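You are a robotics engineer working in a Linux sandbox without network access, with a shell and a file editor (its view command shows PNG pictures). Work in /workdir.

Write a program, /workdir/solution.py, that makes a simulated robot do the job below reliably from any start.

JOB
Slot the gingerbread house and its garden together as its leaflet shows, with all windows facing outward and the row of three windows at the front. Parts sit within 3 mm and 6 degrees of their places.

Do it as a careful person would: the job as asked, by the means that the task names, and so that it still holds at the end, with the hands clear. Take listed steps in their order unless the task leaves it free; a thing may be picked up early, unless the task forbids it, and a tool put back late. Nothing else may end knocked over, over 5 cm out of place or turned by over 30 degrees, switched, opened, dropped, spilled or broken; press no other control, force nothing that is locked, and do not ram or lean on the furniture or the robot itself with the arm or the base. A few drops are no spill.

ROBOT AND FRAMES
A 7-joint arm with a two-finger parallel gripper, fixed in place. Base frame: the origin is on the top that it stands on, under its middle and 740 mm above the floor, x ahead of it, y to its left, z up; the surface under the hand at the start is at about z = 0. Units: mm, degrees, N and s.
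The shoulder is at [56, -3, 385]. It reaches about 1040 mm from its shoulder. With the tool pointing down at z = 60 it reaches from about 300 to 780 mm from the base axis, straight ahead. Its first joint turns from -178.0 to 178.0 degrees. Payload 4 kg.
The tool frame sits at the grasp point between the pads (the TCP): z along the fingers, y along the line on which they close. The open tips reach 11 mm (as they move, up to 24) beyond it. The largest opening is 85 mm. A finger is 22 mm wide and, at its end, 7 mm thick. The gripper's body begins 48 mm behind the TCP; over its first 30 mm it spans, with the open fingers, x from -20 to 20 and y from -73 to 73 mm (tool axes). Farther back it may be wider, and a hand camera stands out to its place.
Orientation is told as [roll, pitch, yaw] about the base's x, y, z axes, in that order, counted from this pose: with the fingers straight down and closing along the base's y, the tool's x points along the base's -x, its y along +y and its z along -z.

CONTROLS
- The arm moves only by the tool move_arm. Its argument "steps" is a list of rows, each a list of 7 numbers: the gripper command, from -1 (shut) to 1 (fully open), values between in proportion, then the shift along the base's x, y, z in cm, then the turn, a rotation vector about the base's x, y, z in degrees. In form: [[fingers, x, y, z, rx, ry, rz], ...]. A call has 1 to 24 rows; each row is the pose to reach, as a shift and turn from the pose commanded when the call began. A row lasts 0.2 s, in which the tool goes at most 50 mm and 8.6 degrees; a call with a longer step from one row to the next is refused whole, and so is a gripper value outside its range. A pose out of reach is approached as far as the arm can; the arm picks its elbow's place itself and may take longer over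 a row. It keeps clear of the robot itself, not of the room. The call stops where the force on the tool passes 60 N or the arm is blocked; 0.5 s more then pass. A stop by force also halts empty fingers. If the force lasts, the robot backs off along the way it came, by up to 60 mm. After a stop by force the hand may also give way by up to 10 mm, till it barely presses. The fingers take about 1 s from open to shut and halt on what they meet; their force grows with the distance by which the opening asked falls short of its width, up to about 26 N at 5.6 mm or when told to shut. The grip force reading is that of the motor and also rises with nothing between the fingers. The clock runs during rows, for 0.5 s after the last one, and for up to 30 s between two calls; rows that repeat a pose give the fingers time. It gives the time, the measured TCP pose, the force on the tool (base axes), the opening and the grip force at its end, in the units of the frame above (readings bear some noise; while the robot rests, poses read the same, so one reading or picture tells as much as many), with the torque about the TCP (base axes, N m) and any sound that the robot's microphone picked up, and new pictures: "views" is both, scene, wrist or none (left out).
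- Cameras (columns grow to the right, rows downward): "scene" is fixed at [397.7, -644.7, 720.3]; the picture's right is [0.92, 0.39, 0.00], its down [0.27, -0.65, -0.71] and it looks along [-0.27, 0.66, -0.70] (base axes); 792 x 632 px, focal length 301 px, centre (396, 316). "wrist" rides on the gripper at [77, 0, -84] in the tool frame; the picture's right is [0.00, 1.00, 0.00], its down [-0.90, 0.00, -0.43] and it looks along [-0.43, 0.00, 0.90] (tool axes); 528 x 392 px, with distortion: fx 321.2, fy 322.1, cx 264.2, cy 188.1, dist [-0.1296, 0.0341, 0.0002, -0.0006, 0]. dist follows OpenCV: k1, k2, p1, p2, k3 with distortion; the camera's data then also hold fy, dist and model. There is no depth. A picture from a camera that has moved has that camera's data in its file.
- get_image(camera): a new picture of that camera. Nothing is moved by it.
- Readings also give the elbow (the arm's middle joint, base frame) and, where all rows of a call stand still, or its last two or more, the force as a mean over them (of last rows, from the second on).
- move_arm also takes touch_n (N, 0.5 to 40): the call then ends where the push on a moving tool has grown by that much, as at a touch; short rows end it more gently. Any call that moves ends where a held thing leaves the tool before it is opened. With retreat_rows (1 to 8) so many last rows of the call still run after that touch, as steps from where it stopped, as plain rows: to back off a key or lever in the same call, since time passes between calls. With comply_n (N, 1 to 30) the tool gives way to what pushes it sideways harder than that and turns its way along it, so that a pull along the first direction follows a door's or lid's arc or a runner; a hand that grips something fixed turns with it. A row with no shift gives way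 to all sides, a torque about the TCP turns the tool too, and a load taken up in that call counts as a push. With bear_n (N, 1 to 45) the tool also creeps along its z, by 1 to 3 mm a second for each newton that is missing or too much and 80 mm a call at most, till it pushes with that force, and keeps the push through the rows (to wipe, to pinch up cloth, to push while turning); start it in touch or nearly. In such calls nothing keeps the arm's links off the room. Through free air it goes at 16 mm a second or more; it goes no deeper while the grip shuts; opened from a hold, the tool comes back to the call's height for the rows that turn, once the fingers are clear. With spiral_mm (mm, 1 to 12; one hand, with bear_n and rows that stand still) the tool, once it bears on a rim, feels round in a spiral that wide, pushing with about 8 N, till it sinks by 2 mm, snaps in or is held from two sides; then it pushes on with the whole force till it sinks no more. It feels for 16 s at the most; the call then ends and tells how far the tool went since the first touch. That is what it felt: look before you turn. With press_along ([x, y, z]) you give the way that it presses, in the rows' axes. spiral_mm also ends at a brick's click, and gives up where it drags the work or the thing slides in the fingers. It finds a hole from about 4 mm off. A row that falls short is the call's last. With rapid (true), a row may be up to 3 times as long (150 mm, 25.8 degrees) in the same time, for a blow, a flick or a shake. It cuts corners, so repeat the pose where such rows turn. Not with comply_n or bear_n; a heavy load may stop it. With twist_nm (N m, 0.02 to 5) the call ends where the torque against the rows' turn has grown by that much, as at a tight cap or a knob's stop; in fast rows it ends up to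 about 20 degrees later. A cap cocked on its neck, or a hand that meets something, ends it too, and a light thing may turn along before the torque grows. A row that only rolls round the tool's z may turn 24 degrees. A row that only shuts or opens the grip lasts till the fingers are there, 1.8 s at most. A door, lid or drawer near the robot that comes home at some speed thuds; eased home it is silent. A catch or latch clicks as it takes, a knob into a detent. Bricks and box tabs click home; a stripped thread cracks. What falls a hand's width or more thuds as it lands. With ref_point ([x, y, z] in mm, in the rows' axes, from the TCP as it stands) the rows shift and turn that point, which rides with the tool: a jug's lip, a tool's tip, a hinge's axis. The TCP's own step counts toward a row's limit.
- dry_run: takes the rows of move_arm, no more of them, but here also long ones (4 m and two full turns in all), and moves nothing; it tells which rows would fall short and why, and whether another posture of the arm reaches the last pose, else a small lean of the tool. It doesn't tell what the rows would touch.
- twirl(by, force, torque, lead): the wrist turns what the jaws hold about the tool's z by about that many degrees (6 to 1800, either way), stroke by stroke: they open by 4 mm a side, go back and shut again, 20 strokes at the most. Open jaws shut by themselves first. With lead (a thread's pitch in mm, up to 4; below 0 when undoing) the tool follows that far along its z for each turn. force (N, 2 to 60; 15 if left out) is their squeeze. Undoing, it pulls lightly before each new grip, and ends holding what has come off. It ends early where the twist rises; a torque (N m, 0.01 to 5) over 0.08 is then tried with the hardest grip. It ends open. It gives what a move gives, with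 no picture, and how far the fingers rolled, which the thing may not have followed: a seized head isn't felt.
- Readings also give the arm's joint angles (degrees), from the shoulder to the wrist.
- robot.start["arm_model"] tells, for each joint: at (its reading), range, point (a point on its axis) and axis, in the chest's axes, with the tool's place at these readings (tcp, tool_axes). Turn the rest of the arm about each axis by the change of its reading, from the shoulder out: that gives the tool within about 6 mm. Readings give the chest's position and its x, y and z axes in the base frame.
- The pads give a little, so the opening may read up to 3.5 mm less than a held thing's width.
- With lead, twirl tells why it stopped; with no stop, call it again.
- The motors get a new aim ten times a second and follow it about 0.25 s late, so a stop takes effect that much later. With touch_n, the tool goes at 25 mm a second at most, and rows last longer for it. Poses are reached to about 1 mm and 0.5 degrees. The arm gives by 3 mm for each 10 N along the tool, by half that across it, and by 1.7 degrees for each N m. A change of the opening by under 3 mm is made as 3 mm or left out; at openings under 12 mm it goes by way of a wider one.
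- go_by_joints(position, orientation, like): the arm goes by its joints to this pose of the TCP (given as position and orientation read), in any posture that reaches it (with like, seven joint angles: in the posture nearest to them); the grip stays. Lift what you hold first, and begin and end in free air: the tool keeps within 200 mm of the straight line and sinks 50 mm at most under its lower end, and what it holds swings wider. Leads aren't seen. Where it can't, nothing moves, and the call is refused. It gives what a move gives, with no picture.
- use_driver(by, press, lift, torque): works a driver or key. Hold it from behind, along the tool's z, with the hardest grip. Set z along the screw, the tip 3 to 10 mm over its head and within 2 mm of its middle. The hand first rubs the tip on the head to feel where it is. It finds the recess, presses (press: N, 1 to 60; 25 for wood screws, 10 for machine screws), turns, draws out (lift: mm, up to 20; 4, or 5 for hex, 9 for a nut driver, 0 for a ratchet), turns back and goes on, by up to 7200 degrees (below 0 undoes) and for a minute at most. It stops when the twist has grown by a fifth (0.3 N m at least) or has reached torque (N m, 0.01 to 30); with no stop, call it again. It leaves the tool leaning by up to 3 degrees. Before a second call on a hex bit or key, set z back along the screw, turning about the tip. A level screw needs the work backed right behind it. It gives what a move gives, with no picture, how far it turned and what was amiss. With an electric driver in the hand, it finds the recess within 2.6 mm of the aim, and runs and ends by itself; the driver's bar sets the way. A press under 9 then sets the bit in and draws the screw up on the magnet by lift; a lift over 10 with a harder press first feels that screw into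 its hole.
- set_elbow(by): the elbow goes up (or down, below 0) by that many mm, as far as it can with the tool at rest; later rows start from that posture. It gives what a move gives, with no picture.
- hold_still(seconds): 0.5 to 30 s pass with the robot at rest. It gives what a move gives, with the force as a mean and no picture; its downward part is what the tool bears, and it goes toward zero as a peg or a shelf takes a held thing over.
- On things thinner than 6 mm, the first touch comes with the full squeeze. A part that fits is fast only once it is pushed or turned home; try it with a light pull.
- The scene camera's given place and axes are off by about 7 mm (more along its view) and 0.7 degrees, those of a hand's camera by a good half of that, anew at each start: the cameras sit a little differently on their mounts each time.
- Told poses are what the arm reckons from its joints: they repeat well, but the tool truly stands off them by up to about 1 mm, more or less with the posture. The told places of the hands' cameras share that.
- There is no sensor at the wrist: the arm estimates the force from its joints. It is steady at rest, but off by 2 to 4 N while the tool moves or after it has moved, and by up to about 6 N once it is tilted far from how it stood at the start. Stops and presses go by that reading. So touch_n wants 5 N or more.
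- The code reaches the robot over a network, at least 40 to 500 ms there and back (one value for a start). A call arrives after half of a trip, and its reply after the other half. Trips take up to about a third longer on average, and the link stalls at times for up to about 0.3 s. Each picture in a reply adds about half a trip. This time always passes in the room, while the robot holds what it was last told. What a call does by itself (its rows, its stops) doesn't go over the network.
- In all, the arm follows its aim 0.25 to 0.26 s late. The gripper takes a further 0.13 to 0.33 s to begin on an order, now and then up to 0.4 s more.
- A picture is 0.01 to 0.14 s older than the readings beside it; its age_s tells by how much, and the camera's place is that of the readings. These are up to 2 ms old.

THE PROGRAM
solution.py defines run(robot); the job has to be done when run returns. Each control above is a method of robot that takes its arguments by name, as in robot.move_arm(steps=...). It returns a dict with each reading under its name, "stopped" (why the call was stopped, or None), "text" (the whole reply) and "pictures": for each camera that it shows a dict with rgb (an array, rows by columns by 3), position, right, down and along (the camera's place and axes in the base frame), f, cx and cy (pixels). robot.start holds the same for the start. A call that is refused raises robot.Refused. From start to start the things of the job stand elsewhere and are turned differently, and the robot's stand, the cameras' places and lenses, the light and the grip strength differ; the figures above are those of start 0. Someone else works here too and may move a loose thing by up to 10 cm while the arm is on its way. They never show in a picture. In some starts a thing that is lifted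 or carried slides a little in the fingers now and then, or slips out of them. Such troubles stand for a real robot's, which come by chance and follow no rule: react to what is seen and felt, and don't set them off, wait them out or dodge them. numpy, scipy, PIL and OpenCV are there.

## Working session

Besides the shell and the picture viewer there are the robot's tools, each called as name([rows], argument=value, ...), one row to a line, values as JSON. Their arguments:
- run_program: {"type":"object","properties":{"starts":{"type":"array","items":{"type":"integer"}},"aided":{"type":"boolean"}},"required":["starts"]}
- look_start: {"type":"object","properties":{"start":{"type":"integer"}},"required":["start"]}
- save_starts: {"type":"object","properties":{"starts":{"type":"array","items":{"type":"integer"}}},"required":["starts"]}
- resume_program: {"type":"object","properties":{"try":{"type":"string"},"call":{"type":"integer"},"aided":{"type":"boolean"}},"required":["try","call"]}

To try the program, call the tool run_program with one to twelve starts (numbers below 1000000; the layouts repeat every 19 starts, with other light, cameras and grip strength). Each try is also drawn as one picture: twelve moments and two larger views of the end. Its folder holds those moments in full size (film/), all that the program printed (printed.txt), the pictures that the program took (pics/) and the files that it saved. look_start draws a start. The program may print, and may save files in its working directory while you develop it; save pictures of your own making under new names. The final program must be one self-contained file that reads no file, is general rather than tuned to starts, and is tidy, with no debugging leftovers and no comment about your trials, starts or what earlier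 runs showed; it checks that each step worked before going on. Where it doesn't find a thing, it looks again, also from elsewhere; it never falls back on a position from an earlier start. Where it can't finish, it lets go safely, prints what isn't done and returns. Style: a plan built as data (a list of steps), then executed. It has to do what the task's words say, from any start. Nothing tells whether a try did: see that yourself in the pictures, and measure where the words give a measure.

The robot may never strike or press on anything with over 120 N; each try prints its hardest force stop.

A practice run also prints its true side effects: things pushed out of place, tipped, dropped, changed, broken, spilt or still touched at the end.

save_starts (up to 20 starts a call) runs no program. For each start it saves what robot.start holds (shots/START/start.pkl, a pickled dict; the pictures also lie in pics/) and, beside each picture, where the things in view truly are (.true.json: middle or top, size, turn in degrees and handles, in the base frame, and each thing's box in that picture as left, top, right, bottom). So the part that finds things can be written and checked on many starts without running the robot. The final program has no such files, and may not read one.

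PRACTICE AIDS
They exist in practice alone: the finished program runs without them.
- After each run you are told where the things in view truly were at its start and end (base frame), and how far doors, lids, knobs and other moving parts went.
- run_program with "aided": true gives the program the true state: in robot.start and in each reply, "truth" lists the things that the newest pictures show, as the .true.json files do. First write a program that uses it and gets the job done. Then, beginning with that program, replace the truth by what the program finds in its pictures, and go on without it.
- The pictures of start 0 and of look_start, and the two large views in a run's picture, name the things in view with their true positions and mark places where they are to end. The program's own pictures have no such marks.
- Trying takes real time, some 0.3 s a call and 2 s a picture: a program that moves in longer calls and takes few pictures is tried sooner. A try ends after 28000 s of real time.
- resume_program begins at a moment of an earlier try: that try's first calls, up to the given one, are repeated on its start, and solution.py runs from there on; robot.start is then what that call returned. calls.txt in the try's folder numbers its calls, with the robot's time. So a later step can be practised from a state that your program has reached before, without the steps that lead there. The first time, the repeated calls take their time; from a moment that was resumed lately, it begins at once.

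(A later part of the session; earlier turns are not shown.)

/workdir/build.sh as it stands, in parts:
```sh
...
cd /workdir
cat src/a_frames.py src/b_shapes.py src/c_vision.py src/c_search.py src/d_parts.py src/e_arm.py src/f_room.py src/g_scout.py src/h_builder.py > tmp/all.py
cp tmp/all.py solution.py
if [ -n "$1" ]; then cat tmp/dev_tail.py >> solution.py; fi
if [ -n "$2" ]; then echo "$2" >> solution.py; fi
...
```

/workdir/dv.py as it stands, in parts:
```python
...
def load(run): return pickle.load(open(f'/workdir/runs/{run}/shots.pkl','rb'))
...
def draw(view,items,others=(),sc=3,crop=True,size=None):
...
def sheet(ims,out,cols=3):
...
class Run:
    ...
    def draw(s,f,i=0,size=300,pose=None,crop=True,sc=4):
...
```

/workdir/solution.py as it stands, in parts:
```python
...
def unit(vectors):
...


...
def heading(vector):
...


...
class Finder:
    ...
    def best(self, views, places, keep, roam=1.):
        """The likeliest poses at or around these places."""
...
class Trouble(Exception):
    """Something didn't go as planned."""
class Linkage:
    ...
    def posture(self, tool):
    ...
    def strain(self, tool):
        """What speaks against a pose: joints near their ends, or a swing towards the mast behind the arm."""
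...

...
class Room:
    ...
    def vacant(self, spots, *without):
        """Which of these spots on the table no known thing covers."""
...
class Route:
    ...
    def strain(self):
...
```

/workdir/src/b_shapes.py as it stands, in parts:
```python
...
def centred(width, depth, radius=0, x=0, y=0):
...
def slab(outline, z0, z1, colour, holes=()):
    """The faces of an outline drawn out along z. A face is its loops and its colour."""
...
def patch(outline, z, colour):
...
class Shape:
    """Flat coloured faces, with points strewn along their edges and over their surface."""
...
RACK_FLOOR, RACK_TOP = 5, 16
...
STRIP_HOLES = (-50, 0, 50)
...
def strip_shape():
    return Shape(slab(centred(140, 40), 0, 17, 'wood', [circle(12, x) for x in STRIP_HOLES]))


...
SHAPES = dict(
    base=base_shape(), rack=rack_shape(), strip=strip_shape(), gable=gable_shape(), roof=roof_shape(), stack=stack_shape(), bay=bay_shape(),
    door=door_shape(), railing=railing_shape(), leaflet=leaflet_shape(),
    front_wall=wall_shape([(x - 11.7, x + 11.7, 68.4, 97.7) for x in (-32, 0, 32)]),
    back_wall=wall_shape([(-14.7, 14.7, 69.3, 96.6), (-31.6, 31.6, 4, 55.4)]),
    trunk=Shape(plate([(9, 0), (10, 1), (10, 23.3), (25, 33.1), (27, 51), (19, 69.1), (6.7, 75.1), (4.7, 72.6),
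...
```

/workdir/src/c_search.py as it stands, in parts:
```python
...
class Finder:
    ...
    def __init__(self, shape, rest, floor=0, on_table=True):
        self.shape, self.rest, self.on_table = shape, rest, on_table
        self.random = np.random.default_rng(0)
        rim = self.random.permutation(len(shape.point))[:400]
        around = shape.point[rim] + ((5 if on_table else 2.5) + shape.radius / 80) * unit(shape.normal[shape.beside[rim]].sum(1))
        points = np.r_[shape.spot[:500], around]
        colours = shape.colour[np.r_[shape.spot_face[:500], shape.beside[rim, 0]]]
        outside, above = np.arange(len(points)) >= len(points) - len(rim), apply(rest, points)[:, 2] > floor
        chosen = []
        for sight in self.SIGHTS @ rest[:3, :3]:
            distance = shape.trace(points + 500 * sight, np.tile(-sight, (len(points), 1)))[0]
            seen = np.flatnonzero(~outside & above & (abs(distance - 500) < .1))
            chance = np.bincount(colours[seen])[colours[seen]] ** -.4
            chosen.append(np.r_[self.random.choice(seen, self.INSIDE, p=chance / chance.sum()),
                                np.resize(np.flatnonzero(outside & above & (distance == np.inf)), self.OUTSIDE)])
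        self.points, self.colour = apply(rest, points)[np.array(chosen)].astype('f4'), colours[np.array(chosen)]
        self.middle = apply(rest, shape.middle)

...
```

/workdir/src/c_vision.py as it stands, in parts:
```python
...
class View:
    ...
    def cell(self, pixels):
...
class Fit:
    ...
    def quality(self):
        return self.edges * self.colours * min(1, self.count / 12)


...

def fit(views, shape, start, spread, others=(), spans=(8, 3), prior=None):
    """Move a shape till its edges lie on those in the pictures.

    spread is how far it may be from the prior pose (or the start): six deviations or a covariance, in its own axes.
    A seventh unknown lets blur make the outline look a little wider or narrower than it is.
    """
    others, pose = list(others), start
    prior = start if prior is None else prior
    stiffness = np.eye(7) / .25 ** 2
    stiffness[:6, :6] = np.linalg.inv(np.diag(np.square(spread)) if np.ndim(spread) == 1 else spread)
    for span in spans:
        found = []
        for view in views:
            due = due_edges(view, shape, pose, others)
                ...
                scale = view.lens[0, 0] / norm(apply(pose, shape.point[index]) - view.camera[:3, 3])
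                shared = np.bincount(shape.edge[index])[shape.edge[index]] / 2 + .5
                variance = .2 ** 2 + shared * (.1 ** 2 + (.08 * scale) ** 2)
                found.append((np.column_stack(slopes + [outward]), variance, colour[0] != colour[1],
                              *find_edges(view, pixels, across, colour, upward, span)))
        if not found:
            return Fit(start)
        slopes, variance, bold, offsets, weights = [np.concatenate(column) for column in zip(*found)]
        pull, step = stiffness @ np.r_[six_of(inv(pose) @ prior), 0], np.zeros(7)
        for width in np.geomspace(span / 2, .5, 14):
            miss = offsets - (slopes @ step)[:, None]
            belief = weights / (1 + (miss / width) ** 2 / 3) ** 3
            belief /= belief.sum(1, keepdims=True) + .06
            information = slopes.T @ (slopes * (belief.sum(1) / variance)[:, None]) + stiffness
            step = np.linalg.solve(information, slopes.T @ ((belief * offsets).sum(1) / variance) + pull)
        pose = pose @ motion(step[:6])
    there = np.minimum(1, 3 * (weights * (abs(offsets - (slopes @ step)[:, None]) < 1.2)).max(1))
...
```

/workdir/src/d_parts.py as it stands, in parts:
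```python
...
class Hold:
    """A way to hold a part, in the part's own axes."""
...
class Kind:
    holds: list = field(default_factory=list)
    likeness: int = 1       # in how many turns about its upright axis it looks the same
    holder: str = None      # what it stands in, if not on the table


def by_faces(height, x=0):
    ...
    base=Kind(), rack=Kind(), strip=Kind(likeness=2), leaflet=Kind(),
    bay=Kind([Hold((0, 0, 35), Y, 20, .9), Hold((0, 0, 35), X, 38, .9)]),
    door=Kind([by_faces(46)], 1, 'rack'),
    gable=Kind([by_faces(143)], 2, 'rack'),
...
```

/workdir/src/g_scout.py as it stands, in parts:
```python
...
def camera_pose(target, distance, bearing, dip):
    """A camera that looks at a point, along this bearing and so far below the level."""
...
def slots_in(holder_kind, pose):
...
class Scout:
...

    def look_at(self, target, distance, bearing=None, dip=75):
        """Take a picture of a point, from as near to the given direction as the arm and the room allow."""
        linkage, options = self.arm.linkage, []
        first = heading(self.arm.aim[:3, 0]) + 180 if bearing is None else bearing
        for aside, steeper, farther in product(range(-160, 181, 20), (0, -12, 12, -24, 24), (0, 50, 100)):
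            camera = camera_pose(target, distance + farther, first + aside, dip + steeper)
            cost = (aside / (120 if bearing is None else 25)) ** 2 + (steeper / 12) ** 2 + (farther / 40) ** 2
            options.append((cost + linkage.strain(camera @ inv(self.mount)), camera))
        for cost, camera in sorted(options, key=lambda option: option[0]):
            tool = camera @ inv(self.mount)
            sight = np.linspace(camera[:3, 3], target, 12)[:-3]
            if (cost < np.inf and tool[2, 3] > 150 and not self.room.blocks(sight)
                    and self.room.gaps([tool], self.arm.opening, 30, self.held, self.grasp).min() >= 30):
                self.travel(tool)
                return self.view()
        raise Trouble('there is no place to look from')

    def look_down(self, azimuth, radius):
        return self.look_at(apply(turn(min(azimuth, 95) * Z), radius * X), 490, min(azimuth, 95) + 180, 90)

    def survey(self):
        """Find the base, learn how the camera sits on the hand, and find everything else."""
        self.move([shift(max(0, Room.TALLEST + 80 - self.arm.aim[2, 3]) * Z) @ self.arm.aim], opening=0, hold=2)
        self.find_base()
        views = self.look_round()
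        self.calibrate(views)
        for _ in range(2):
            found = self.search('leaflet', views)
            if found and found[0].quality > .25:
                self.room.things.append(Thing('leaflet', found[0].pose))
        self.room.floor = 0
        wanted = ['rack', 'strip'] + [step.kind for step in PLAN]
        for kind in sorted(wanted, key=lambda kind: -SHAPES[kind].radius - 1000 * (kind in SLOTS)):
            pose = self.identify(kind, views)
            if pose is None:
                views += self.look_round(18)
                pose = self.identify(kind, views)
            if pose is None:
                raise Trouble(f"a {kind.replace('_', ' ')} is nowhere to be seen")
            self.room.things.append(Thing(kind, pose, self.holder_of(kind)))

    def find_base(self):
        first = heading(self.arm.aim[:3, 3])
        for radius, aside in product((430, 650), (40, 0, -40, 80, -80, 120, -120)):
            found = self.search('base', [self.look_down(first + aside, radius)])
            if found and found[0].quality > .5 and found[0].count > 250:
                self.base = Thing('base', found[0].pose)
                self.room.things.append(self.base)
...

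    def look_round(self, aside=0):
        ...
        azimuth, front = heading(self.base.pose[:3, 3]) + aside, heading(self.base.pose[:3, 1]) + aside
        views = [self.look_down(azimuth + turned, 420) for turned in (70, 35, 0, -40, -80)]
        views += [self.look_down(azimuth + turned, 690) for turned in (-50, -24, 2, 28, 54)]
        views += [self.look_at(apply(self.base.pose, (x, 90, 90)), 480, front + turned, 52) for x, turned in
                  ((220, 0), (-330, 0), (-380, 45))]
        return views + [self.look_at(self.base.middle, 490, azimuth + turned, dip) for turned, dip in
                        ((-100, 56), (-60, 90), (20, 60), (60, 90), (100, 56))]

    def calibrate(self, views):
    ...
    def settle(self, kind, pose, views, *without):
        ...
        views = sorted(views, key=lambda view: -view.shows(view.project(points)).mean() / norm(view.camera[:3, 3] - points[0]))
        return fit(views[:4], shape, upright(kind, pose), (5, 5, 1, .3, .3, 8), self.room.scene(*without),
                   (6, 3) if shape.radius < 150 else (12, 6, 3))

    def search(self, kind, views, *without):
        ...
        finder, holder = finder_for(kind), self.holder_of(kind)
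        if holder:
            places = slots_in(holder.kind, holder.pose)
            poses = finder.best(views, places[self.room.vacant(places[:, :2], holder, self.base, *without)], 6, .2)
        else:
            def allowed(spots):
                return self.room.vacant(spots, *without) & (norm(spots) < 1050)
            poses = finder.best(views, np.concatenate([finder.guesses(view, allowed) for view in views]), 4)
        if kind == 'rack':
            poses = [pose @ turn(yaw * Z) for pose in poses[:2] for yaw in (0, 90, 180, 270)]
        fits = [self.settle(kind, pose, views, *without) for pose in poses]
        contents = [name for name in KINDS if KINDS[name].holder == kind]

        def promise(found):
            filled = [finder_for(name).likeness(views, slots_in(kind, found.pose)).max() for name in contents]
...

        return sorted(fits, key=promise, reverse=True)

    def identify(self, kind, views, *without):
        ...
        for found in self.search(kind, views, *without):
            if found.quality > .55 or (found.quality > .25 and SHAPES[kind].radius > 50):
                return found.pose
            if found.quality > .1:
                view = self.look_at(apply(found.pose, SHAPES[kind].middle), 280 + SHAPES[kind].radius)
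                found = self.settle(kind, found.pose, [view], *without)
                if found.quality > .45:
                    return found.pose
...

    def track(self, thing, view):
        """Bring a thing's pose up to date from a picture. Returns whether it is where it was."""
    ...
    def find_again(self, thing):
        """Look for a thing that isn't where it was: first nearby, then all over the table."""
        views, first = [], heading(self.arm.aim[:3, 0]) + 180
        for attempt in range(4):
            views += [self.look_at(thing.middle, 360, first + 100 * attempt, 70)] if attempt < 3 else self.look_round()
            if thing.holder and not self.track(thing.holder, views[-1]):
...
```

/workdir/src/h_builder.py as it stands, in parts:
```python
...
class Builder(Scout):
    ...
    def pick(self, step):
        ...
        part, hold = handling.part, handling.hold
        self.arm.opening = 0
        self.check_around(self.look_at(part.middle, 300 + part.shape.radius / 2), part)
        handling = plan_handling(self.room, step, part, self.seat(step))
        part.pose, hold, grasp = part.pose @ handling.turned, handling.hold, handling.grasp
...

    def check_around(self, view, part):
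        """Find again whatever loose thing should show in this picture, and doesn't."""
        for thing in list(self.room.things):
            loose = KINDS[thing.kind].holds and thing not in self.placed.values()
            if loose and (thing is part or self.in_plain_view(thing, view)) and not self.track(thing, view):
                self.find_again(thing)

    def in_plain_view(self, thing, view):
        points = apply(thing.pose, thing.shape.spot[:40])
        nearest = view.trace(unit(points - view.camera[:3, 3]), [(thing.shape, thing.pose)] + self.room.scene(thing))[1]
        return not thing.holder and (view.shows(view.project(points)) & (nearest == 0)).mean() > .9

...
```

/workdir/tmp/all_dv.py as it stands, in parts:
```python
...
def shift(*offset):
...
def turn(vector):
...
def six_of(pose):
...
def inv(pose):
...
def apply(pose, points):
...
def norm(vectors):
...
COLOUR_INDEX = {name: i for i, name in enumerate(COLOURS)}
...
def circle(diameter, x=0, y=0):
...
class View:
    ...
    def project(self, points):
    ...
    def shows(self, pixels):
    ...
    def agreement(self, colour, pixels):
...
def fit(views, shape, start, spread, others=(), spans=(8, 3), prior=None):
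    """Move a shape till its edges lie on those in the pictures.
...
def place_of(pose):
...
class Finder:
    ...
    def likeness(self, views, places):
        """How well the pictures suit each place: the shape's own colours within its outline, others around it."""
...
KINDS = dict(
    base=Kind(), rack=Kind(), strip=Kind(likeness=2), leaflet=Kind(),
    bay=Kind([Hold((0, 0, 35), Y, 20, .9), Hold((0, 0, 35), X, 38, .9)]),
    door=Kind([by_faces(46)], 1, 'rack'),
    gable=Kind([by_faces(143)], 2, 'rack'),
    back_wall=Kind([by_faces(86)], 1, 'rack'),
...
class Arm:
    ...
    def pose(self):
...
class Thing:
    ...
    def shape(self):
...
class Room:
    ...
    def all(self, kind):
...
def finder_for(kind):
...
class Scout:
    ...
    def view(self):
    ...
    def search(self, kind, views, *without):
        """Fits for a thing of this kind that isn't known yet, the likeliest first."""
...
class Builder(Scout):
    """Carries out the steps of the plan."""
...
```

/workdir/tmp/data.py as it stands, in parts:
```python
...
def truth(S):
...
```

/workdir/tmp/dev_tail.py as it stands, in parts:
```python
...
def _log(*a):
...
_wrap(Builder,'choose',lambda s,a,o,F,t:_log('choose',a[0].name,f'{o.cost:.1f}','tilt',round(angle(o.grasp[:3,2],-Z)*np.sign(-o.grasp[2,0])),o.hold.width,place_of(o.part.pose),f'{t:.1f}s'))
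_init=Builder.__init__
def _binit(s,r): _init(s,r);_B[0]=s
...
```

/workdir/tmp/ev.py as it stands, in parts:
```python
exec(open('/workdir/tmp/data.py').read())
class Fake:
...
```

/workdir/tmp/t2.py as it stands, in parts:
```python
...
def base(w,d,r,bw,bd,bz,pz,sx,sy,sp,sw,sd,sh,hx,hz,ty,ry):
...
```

View /workdir/tmp/a.png

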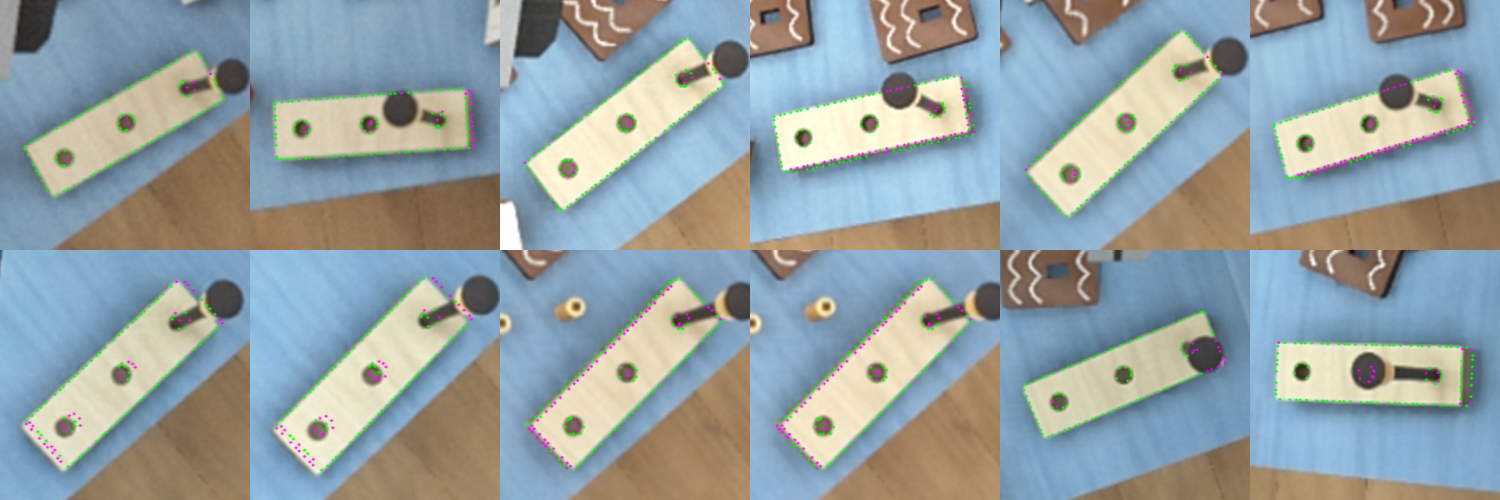

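```bash
cd /workdir; cat > tmp/v1.py <<'E'
exec(open('/workdir/tmp/data.py').read())
ims=[]
for s in (1,3):
    r=Run(f'016_start{s}');V=[r.view(i) for i in range(1,18)]
    p=dict(r.things)['strip'];k='strip';F=finder_for(k)
    for v in V:
        if (abs(v.project(p[:3,3])/v.size-.5)<.55).all():
            l=F.likeness([v],place_of(p)[None])[0]
            sight=((apply(inv(p),v.camera[:3,3])-F.middle)@F.SIGHTS.T).argmax();px=v.project(apply(p,F.points[sight]))
            im=v.rgb.copy();im=cv2.resize(im,None,fx=2,fy=2)
            ag=np.r_[v.agreement(F.colour[sight][:40],px[:40]),v.agreement(COLOUR_INDEX['table'],px[40:])]
            for q,a in zip(px,ag): cv2.circle(im,tuple((2*q+.5).astype(int)),2,(0,255,0) if a>.5 else (255,0,0),-1)
            im=cv2.getRectSubPix(im,(250,250),tuple(2*px.mean(0))).copy();cv2.putText(im,f'{l:.2f}',(2,14),0,.5,(255,255,0),1);ims.append(im)
sheet(ims,'tmp/a.png',6)
E
python tmp/v1.py
```

```text
(no output)
```

View /workdir/tmp/a.png

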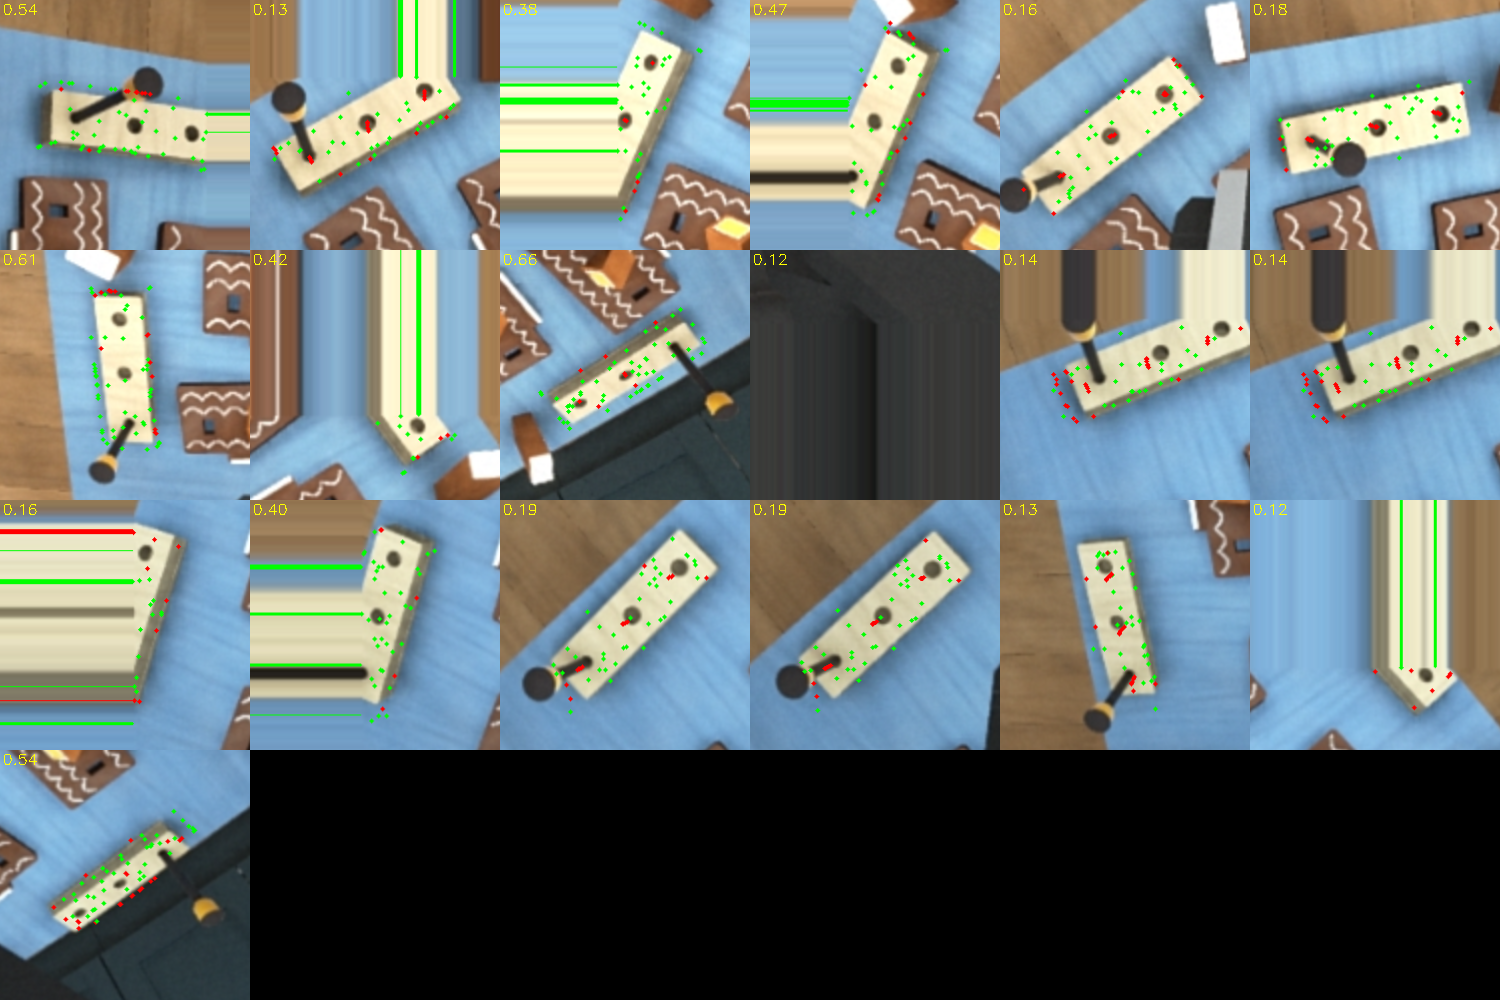

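```bash
cd /workdir; python - <<'E'
def sub(f,a,b):
    s=open(f).read();assert s.count(a)>=1,(f,a);open(f,'w').write(s.replace(a,b))
f='src/b_shapes.py'
sub(f,"return Shape(slab(centred(140, 40), 0, 17, 'wood', [circle(12, x) for x in STRIP_HOLES]))",
"""holes = [circle(12, x) for x in STRIP_HOLES]
    floors = [face for hole in holes for face in patch(hole, RACK_FLOOR, 'dull')]
    return Shape(slab(centred(140, 40), 0, 17, 'wood', holes) + floors)""")
f='src/c_search.py'
sub(f,"len(shape.point))[:400]","len(shape.point))[:700]")
sub(f,"chance = np.bincount(colours[seen])[colours[seen]] ** -.4","chance = np.bincount(colours[seen])[colours[seen]] ** -.4 * (shape.normal[shape.spot_face[seen]] @ sight) ** 2")
E
export OMP_NUM_THREADS=1; (python tmp/ev.py 016_start{0,1,2} > tmp/o1 & python tmp/ev.py 016_start{3,5,8} > tmp/o2; wait); cat tmp/o1 tmp/o2
cat > tmp/v1.py <<'E'
exec(open('/workdir/tmp/data.py').read())
class Fake:
    def __init__(s,st): s.start=st
ims=[]
for s in (0,1,3,5):
    r=Run(f'016_start{s}');V=[r.view(i) for i in range(1,18)];T=truth(r.S[:18])
    b=Builder(Fake(pickle.load(open(f"shots/{s}/start.pkl",'rb'))));b.room.things=[Thing(k,p) for k,p in r.things if k in('base','rack','leaflet','strip')]+[Thing(k,p) for k,p in T if k in('pot','stack','roof','bay')]
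    for f in b.search('pot',V)[:2]:
        p=f.pose;vs=sorted(V,key=lambda v:-v.shows(v.project(apply(p,SHAPES['pot'].spot[:40]))).mean()/norm(v.camera[:3,3]-p[:3,3]))[:4]
        print(s,p[:2,3],f.edges,f.colours,f.count);ims+=[draw(v,[(SHAPES['pot'],f.pose)],size=170,sc=5) for v in vs]
sheet(ims,'tmp/a.png',8)
E
python tmp/v1.py
```

```text
start0: leafl 57/61 leafl 27/50(33/35) rack 24/58 strip 81/88(48/74) gable 75/84 gable 61/79(24/56) back_ 81/84(59/79) front 71/78(56/69) roof 86/88 roof 86/87(28/60) lamp 77/74(3/33) trunk 79/87(22/63) crown 87/94 door 79/92(13/53) bay 70/52(9/50) raili 77/81 raili 73/78(42/70) pilla 88/70(31/39) stack 64/81 stack 68/71(52/78) pot 63/72 pot 64/68(48/68) 
start1: leafl 58/59 leafl 82/67(34/51) rack 44/66 strip 80/82(37/69) gable 69/86 gable 65/81(21/69) back_ 84/81(53/80) BAD[ 0.  3. -0.] front 75/84(55/67) roof 76/86 roof 76/84(32/56) lamp 76/82(2/30) trunk 78/90(15/68) crown 75/86(17/63) door 77/87(7/50) bay 75/77 raili 74/81 raili 72/82(29/62) pilla 90/71(30/47) stack 67/77 stack 60/78 pot 62/72 pot 58/69(48/67) 
start2: leafl 60/61 leafl 71/56(46/51) rack 38/67 strip 80/88(41/71) gable 77/83 gable 75/78(25/62) back_ 92/90(66/80) front 87/84(51/67) roof 77/84 roof 73/86(5/56) lamp 78/79(2/30) trunk 79/85(14/59) crown 91/92 door 76/91(11/57) bay 78/85 raili 77/81 raili 77/81(39/66) pilla 83/65(25/47) stack 56/79 stack 51/80(46/82) pot 57/62 pot 59/65(53/60) 
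start3: leafl 78/69 leafl 80/71(75/57) rack 23/55 strip 86/86(35/63) gable 68/72 gable 29/67(17/61) BAD[ -5.  -5. -12.] back_ 81/89(32/70) front 31/73(29/72) BAD[-1.  7. -5.] roof 74/82 roof 74/82(16/54) lamp 70/82(2/32) trunk 21/76(6/48) BAD[ -3.   5. 173.] crown 85/88 door 4/34(2/27) BAD[-26.  -6.  11.] bay 53/64(15/56) raili 64/74 raili 32/62(30/64) BAD[ 31. 177.   8.] pilla 86/75(31/45) stack 64/83 stack 68/81(56/70) pot 45/68 pot 45/69(42/63) 
start5: leafl 69/59 leafl 34/56(12/59) rack 46/69(10/56) strip 82/75(32/57) gable 68/85 gable 64/82(25/59) back_ 84/83(63/79) front 76/81(53/69) roof 81/86 roof 81/83(13/47) lamp 70/83(3/31) trunk 82/88(16/61) crown 88/88(20/59) door 73/92(9/58) bay 78/85(15/61) raili 74/78 raili 69/76(33/64) pilla 92/74(40/43) stack 66/83 stack 60/82 pot 62/65 pot 75/61(59/65) 
start8: leafl 55/64 leafl 78/50(60/59) rack 70/72 strip 78/89(39/76) gable 74/79 gable 71/81(17/60) back_ 83/81(69/78) front 84/75(62/69) roof 80/88 roof 74/83(49/41) lamp 85/87(1/28) trunk 81/84(22/59) crown 91/93(30/66) door 82/91(15/58) bay 64/79 raili 63/73 raili 56/70(30/66) pilla 88/59(29/39) stack 68/81 stack 48/80 pot 52/66 pot 45/67(44/61) 
0 [699.12 -37.77] 0.9843374402894346 0.6572495437891875 61
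0 [608.8  103.09] 0.9168398409752792 0.626239898611213 51
1 [721.6   66.56] 0.9368218051400454 0.6393991560183679 54
1 [-134.93 -979.08] 0.5769478771886369 0.8986631957648349 12
3 [-20.94 729.13] 0.8379348577851709 0.512340029949012 52
3 [882.46 -41.05] 0.3681008435530972 0.6489129934398388 24
5 [-201.16  599.84] 0.9086025544731747 0.6535177916284797 56
5 [ 904.39 -173.89] 0.5523711239991964 0.37776865269055426 14
```

```bash
cd /workdir; cat > tmp/v1.py <<'E'
exec(open('/workdir/tmp/data.py').read())
ims=[]
for s in (0,3):
    r=Run(f'016_start{s}');V=[r.view(i) for i in range(1,18)];T=truth(r.S[:18])
    p=dict(T)['front_wall']@shift(80,-35,-5);k='rack';o=[(SHAPES[k],q) for k,q in r.things if KINDS[k].holder=='rack']
    vs=sorted(V,key=lambda v:-v.shows(v.project(apply(p,SHAPES[k].spot[:40]))).mean()/norm(v.camera[:3,3]-p[:3,3]))[:4]
    f=fit(vs,SHAPES[k],p,(5,5,1,.3,.3,8),spans=(6,3));g=fit(vs,SHAPES[k],p,(5,5,1,.3,.3,8),o,spans=(6,3))
    print(s,round(f.edges,2),round(f.colours,2),g.edges,g.colours,[finder_for(k).likeness(V,place_of(f.pose@turn(a*Z))[None]) for a in (0,90,180,270)],six_of(inv(p)@f.pose))
    ims+=[draw(v,[(SHAPES[k],f.pose)],size=520,sc=2) for v in vs[:3]]
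sheet(ims,'tmp/a.png',3)
E
python tmp/v1.py
```

```text
0 0.72 0.83 0.9555029019558993 0.9871524104643522 [array([0.72]), array([0.58]), array([0.69]), array([0.58])] [0.98 0.93 0.05 0.02 0.04 0.5 ]
3 0.7 0.77 0.9274532607801563 0.9683821787162491 [array([0.65]), array([0.56]), array([0.66]), array([0.58])] [-0.22  0.27  0.25  0.19  0.06 -0.4 ]
```

View /workdir/tmp/a.png

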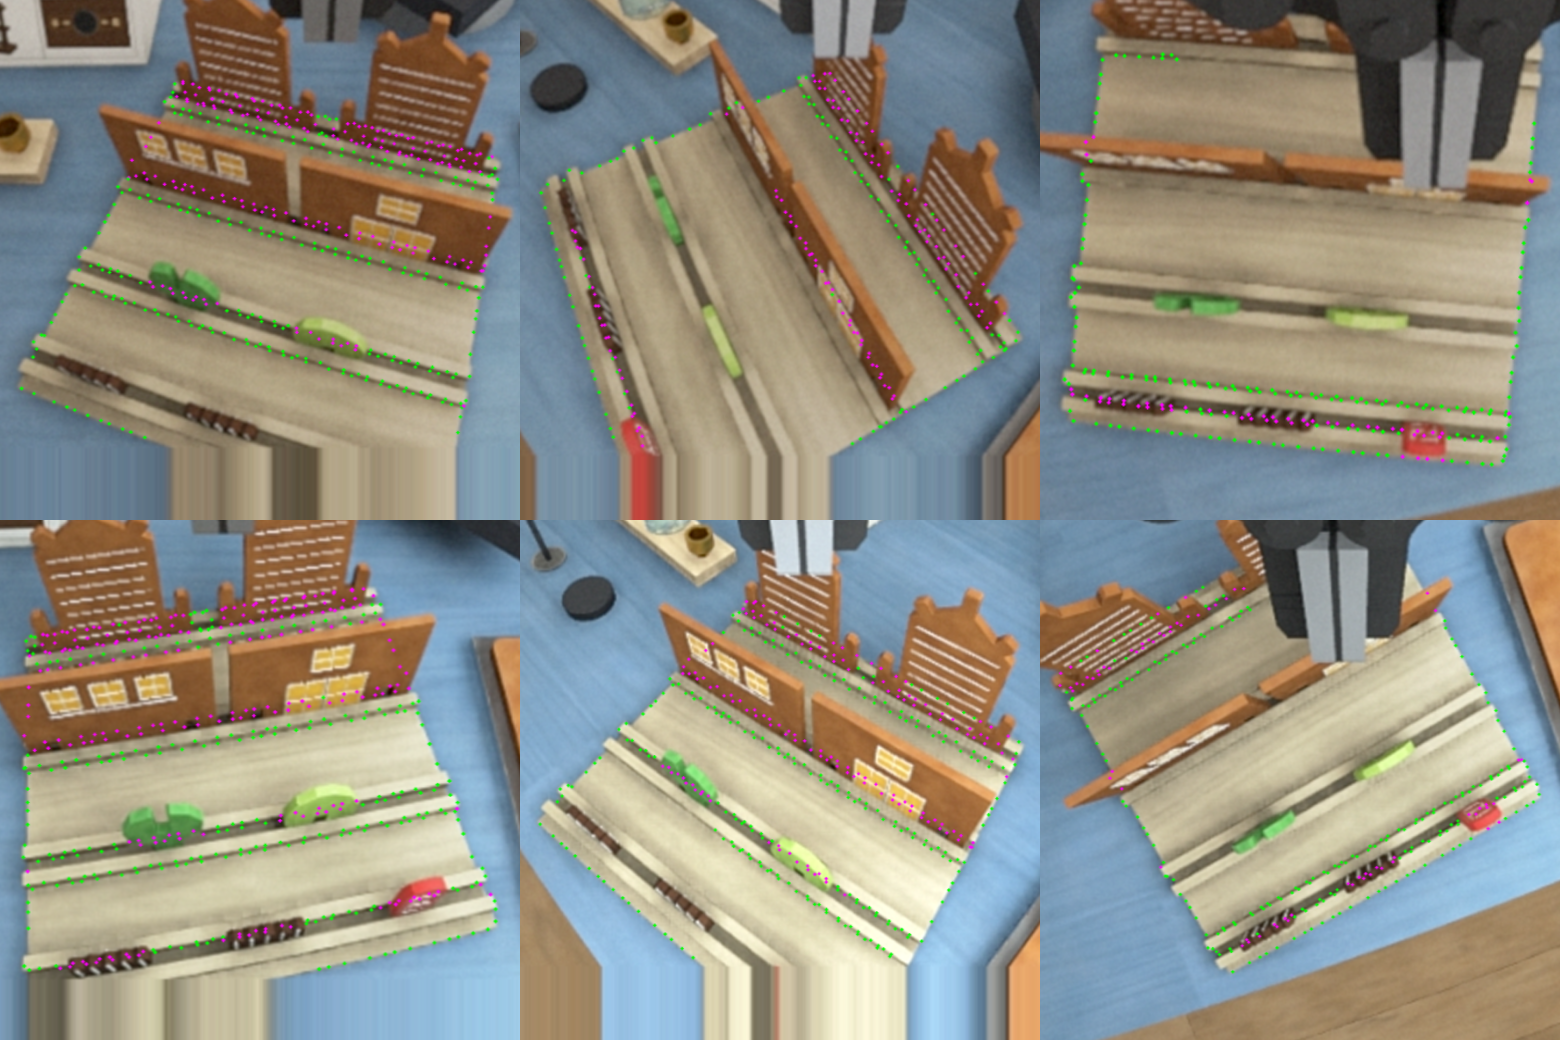

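```bash
cd /workdir; python - <<'E'
def sub(f,a,b):
    s=open(f).read();assert s.count(a)>=1,(f,a);open(f,'w').write(s.replace(a,b))
f='src/c_vision.py'
sub(f,"        pull, step = stiffness @","        weights *= (slopes[:, 6:] != 0) | (span < 10)\n        pull, step = stiffness @")
sub(f,"    A seventh unknown lets blur make the outline look a little wider or narrower than it is.\n","    Wide spans (pixels) heed the outline alone. A seventh unknown lets blur widen or narrow it a little.\n")
sub(f,"return self.edges * self.colours * min(1, self.count / 12)","return self.edges ** 1.5 * self.colours ** .5 * min(1, self.count / 16)")
f='src/g_scout.py'
sub(f,"(6, 3) if shape.radius < 150 else (12, 6, 3))","(6, 3) if shape.radius < 150 else (20, 10, 4, 3))")
sub(f,"(5, 5, 1, .3, .3, 8), self","(8, 8, 1, .3, .3, 8), self")
E
export OMP_NUM_THREADS=1; (python tmp/ev.py 016_start{0,1,2} > tmp/o1 & python tmp/ev.py 016_start{3,5,8} > tmp/o2; wait); cat tmp/o1 tmp/o2
```

```text
start0: leafl 84/58 leafl 38/57(26/35) rack 54/72 strip 81/88(14/66) gable 82/84 gable 77/79(22/57) back_ 83/83(68/78) front 80/78(52/68) roof 86/88 roof 86/87(23/60) lamp 83/74(3/33) trunk 80/86(16/64) crown 87/94(16/59) door 82/92(9/58) bay 69/52(6/52) raili 77/81 raili 75/77(44/70) pilla 91/69(19/46) stack 73/72 stack 59/82 pot 77/68 pot 75/68(70/69) 
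start1: leafl 86/49 leafl 89/67(59/53) rack 38/66 strip 78/82(30/70) gable 70/86 gable 64/81(19/69) back_ 80/82(56/77) front 74/84(51/67) roof 82/84 roof 79/86(31/58) lamp 81/82(2/30) trunk 75/90(9/68) crown 81/86(16/61) door 74/86(4/47) bay 74/77 raili 74/79 raili 69/82(25/62) pilla 94/71(25/47) stack 66/77 stack 55/78(46/75) pot 72/72 pot 69/69(52/67) 
start2: leafl 64/58 leafl 49/61(52/53) rack 33/64 strip 78/88(28/65) gable 67/84 gable 65/78(18/62) back_ 84/90(59/80) front 77/84(48/68) roof 82/84 roof 77/86(3/48) lamp 87/79(2/30) trunk 73/88(11/57) crown 91/91(16/64) door 71/92(8/59) bay 77/85 raili 72/81 raili 71/81(33/61) pilla 85/65(17/47) stack 50/79 stack 48/77(45/80) pot 67/62 pot 59/65(63/60) 
start3: leafl 83/69 leafl 85/71(79/57) rack 35/65 strip 87/86(51/71) gable 66/84 gable 64/72(20/63) back_ 84/90(56/79) front 68/86(51/68) roof 80/82 roof 79/82(11/55) lamp 71/82(3/32) trunk 77/88(10/59) crown 85/87(7/54) door 67/89(9/56) bay 56/58(12/56) BAD[  0.  -1. 179.] raili 82/76 raili 75/74(51/62) pilla 89/75(24/45) stack 61/83 stack 68/81(53/70) pot 55/68 pot 53/69(49/63) 
start5: leafl 78/59 leafl 64/58(9/53) rack 37/71(9/58) strip 82/75(28/56) gable 70/85 gable 61/82(20/63) back_ 84/84(63/79) front 74/81(50/70) roof 84/86 roof 85/83(10/47) lamp 70/83(3/31) trunk 82/88(12/64) crown 86/88 door 69/92(5/49) bay 77/85(12/61) raili 79/77 raili 70/78(42/63) pilla 96/74(37/45) stack 65/83 stack 56/82 pot 77/65 pot 79/61(67/65) 
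start8: leafl 87/64 leafl 83/64(84/50) rack 68/72 strip 79/89(37/78) gable 81/79 gable 77/81(12/59) back_ 82/81(67/76) front 83/75(55/71) roof 84/88 roof 78/83(39/41) lamp 90/87(2/28) trunk 79/85(18/61) crown 87/93(26/68) door 84/91(9/56) bay 61/79 raili 62/74 raili 54/70(33/67) pilla 90/59(23/39) stack 69/81 stack 42/80 pot 60/66 pot 57/66(55/61) 
```

```bash
cd /workdir; cat > tmp/v1.py <<'E'
exec(open('/workdir/tmp/data.py').read())
class Fake:
    def __init__(s,st): s.start=st
ims=[]
for s in (0,1,2,3,5):
    r=Run(f'016_start{s}');V=[r.view(i) for i in range(1,18)];T=truth(r.S[:18])
    b=Builder(Fake(pickle.load(open(f"shots/{s}/start.pkl",'rb'))));b.room.things=[Thing(k,p) for k,p in r.things if k in('base','leaflet')]
    p=dict(T)['front_wall']@shift(80,-35,-5)
    print(s,[(round(f.quality,2),six_of(inv(p)@f.pose)[[0,1,5]].round().tolist()) for f in b.search('rack',V)])
    b.room.things+=[Thing('rack',p)]+[Thing(k,p) for k,p in T if k in('stack','roof','bay')]
    print('   ',[(round(f.quality,2),f.count,f.pose[:2,3].round().tolist()) for f in b.search('pot',V)],[p[:2,3] for k,p in T if k=='pot'])
E
python tmp/v1.py
```

```text
0 [(0.54, [1.0, 1.0, 0.0]), (0.35, [1.0, -1.0, -179.0]), (0.22, [-17.0, -3.0, 0.0]), (0.18, [-10.0, -3.0, -180.0]), (0.08, [-25.0, 3.0, 91.0]), (0.08, [-7.0, -12.0, 83.0]), (0.14, [-5.0, 2.0, -92.0]), (0.08, [-28.0, 2.0, -89.0])]
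    [(0.78, 74, [699.0, -38.0]), (0.73, 68, [609.0, 103.0]), (0.37, 9, [-172.0, -902.0]), (0.12, 15, [-152.0, -880.0])] [array([609., 102.]), array([699., -38.])]
1 [(0.43, [1.0, 0.0, -0.0]), (0.41, [1.0, -1.0, -1.0]), (0.38, [2.0, -2.0, 179.0]), (0.38, [2.0, -2.0, 179.0]), (0.22, [-3.0, 6.0, 90.0]), (0.2, [8.0, 3.0, -90.0]), (0.18, [6.0, 5.0, 89.0]), (0.2, [6.0, 4.0, -90.0])]
    [(0.77, 61, [722.0, 67.0]), (0.78, 58, [691.0, 23.0]), (0.17, 12, [-175.0, -901.0]), (0.17, 9, [-245.0, -972.0])] [array([691.,  23.]), array([722.,  66.])]
2 [(0.37, [0.0, 1.0, -0.0]), (0.37, [0.0, -1.0, -0.0]), (0.27, [0.0, -1.0, 180.0]), (0.27, [0.0, -1.0, 180.0]), (0.16, [-8.0, 2.0, 89.0]), (0.15, [-6.0, 3.0, -90.0]), (0.17, [8.0, 1.0, -90.0]), (0.14, [1.0, 1.0, 90.0])]
    [(0.69, 69, [757.0, -19.0]), (0.59, 64, [767.0, 78.0]), (0.24, 5, [-173.0, -897.0]), (0.23, 5, [-174.0, -898.0])] [array([767.,  81.]), array([757., -17.])]
3 [(0.37, [-0.0, -1.0, -0.0]), (0.35, [-0.0, -0.0, -0.0]), (0.31, [-0.0, -2.0, 179.0]), (0.19, [-9.0, 3.0, 90.0]), (0.18, [-1.0, -6.0, 177.0]), (0.08, [-17.0, -4.0, 82.0]), (0.11, [-11.0, -5.0, -95.0]), (0.09, [-13.0, 1.0, -90.0])]
    [(0.57, 57, [-22.0, 729.0]), (0.5, 62, [49.0, 751.0]), (0.13, 12, [267.0, -55.0]), (0.17, 10, [940.0, -213.0])] [array([ 48., 752.]), array([-22., 730.])]
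5 [(0.53, [0.0, -0.0, 0.0]), (0.35, [1.0, -2.0, -180.0]), (0.34, [1.0, -2.0, -180.0]), (0.18, [3.0, 5.0, -89.0]), (0.14, [-1.0, 3.0, 90.0]), (0.37, [1.0, -20.0, 0.0]), (0.11, [-10.0, 4.0, 95.0]), (0.07, [-7.0, -2.0, -79.0])]
    [(0.73, 52, [-154.0, 615.0]), (0.71, 60, [-201.0, 600.0]), (0.25, 10, [975.0, -244.0]), (0.19, 13, [902.0, -167.0])] [array([-201.,  600.]), array([-154.,  615.])]
```

```bash
cd /workdir; python - <<'E'
def sub(f,a,b):
    s=open(f).read();assert s.count(a)>=1,(f,a);open(f,'w').write(s.replace(a,b))
f='src/g_scout.py'
sub(f,'''    def look_at(self, target, distance, bearing=None, dip=75):
        """Take a picture of a point, from as near to the given direction as the arm and the room allow."""
        linkage, options = self.arm.linkage, []
        first = heading(self.arm.aim[:3, 0]) + 180 if bearing is None else bearing
        for aside, steeper, farther in product(range(-160, 181, 20), (0, -12, 12, -24, 24), (0, 50, 100)):
            camera = camera_pose(target, distance + farther, first + aside, dip + steeper)
            cost = (aside / (120 if bearing is None else 25)) ** 2 + (steeper / 12) ** 2 + (farther / 40) ** 2
            options.append((cost + linkage.strain(camera @ inv(self.mount)), camera))
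''','''    def look_at(self, target, distance, bearings=range(0, 360, 90), dip=65):
        """Take a picture of a point, along one of these bearings as nearly as the arm and the room allow."""
        linkage, options = self.arm.linkage, []
        now = linkage.posture(self.arm.aim)
        for bearing, aside, steeper, farther in product(bearings, range(-60, 61, 20), (0, -10, 10, 20), (0, 50, 100)):
            camera = camera_pose(target, distance + farther, bearing + aside, dip + steeper)
            cost = (aside / 25) ** 2 + (steeper / 8) ** 2 + (farther / 40) ** 2 + linkage.strain(camera @ inv(self.mount))
            options.append((cost + abs(linkage.posture(camera @ inv(self.mount)) - now).max() / 100, camera))
''')
sub(f,'''        raise Trouble('there is no place to look from')
''','''        return self.view()
''')
sub(f,"return self.look_at(apply(turn(min(azimuth, 95) * Z), radius * X), 490, min(azimuth, 95) + 180, 90)","return self.look_at(apply(turn(azimuth * Z), radius * X), 490, [azimuth + 180], 90)")
sub(f,'''        for radius, aside in product((430, 650), (40, 0, -40, 80, -80, 120, -120)):
            found = self.search('base', [self.look_down(first + aside, radius)])''','''        for radius, aside in product((430, 650), (40, 0, -40, 80, -80, 120, -120)):
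            found = self.search('base', [self.look_down(min(first + aside, 90), radius)])''')
sub(f,'''        views = [self.look_down(azimuth + turned, 420) for turned in (70, 35, 0, -40, -80)]
        views += [self.look_down(azimuth + turned, 690) for turned in (-50, -24, 2, 28, 54)]
        views += [self.look_at(apply(self.base.pose, (x, 90, 90)), 480, front + turned, 52) for x, turned in
                  ((220, 0), (-330, 0), (-380, 45))]
        return views + [self.look_at(self.base.middle, 490, azimuth + turned, dip) for turned, dip in
                        ((-100, 56), (-60, 90), (20, 60), (60, 90), (100, 56))]
''','''        views = [self.look_down(turned, 420) for turned in np.linspace(min(azimuth + 60, 92), azimuth - 80, 5)]
        views += [self.look_down(turned, 690) for turned in np.linspace(azimuth - 50, min(azimuth + 54, 108), 5)]
        views += [self.look_at(apply(self.base.pose, (x, 90, 90)), 480, [front + turned], 52)
                  for x, turned in ((220, 0), (-330, 0), (-380, 45))]
        return views + [self.look_at(self.base.middle, 490, [azimuth + turned], dip)
                        for turned, dip in ((130, 56), (80, 90), (30, 58), (-30, 90), (-90, 56))]
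''')
sub(f,"found[0].quality > .25:","found[0].quality > .3:")
sub(f,'''        if holder:
            places = slots_in(holder.kind, holder.pose)
            poses = finder.best(views, places[self.room.vacant(places[:, :2], holder, self.base, *without)], 6, .2)
        else:
            def allowed(spots):
                return self.room.vacant(spots, *without) & (norm(spots) < 1050)
            poses''','''
        def allowed(spots):
            return self.room.vacant(spots, holder, *without) & (norm(spots) < 1000)

        if holder:
            places = slots_in(holder.kind, holder.pose)
            poses = finder.best(views, places[allowed(places[:, :2])], 6, .2)
        else:
            poses''')
sub(f,"return sorted(fits, key=promise, reverse=True)","return sorted((found for found in fits if allowed(found.pose[None, :2, 3])[0]), key=promise, reverse=True)")
sub(f,"found.quality > .55 or (found.quality > .25 and SHAPES[kind].radius > 50)","found.quality > (.3 if kind == 'rack' else .58)")
sub(f,"if found.quality > .1:","if found.quality > .2:")
sub(f,"if found.quality > .45:","if found.quality > .5:")
sub(f,"views, first = [], heading(self.arm.aim[:3, 0]) + 180","views, first = [], heading(thing.middle) + 180")
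sub(f,"360, first + 100 * attempt, 70)","380, [first + 100 * attempt], 75)")
f='src/c_vision.py'
sub(f,"def fit(views",'''def trim_contrast(view, shape, pose):
    """How many times brighter the picture is where the shape's front has its raised trim than beside it."""
    spots = shape.spot[shape.normal[shape.spot_face, 1] < -.9]
    green, trim = view.rgb[view.cell(view.project(apply(pose, spots)))][:, 1], spots[:, 1] < shape.low[1] + .2
    return np.median(green[trim]) / (np.median(green[~trim]) + 1)


def fit(views''')
f='src/d_parts.py'
sub(f,"    holder: str = None      # what it stands in, if not on the table\n","    holder: str = None      # what it stands in, if not on the table\n    trimmed: bool = False   # whether only its trim tells its front from its back\n")
sub(f,"Hold((0, 0, 35), X, 38, .9)]),","Hold((0, 0, 35), X, 38, .9)], trimmed=True),")
sub(f,"1, 'rack')","1, 'rack', True)")
f='src/h_builder.py'
sub(f,'''        self.arm.opening = 0
        self.check_around(self.look_at(part.middle, 300 + part.shape.radius / 2), part)
''','''        self.inspect(part)
''')
sub(f,'''    def check_around(self, view, part):
        """Find again whatever loose thing should show in this picture, and doesn't."""
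        for thing in list(self.room.things):
            loose = KINDS[thing.kind].holds and thing not in self.placed.values()
            if loose and (thing is part or self.in_plain_view(thing, view)) and not self.track(thing, view):
                self.find_again(thing)
''','''    def inspect(self, part):
        """See that a part and the loose things near it are where they were, and which way it faces."""
        self.arm.opening, trimmed = 0, KINDS[part.kind].trimmed
        for attempt in range(3):
            bearings = heading(part.pose[:3, 1]) + np.arange(0, 360, 180 if trimmed or part.holder else 90)
            view = self.look_at(part.middle, 280 + part.shape.radius / 2, bearings, 55 if trimmed else 65)
            there = self.track(part, view)
            for thing in self.room.things:
                if thing is not part and self.in_plain_view(thing, view) and not self.track(thing, view):
                    self.find_again(thing)
            if there:
                break
            self.find_again(part)
        side = unit(apply(inv(part.pose), view.camera[:3, 3]))[1]
        if trimmed and there and abs(side) > .2:
            towards = part.pose @ turn(180 * Z * (side > 0))
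            part.pose = towards @ turn(180 * Z * (trim_contrast(view, part.shape, towards) < 1.35))
''')
sub(f,'''        points = apply(thing.pose, thing.shape.spot[:40])
''','''        if thing.holder or not (KINDS[thing.kind].holds or thing.kind == 'strip'):
            return False
        points = apply(thing.pose, thing.shape.spot[:40])
''')
sub(f,"return not thing.holder and (view.shows","return (view.shows")
f='tmp/dev_tail.py'
sub(f,"_init=Builder","""_tc=trim_contrast
def trim_contrast(*a):
    c=_tc(*a);_log('  trim',round(c,2));return c
_init=Builder""")
E
./build.sh dev
```

```text
(no output)
```

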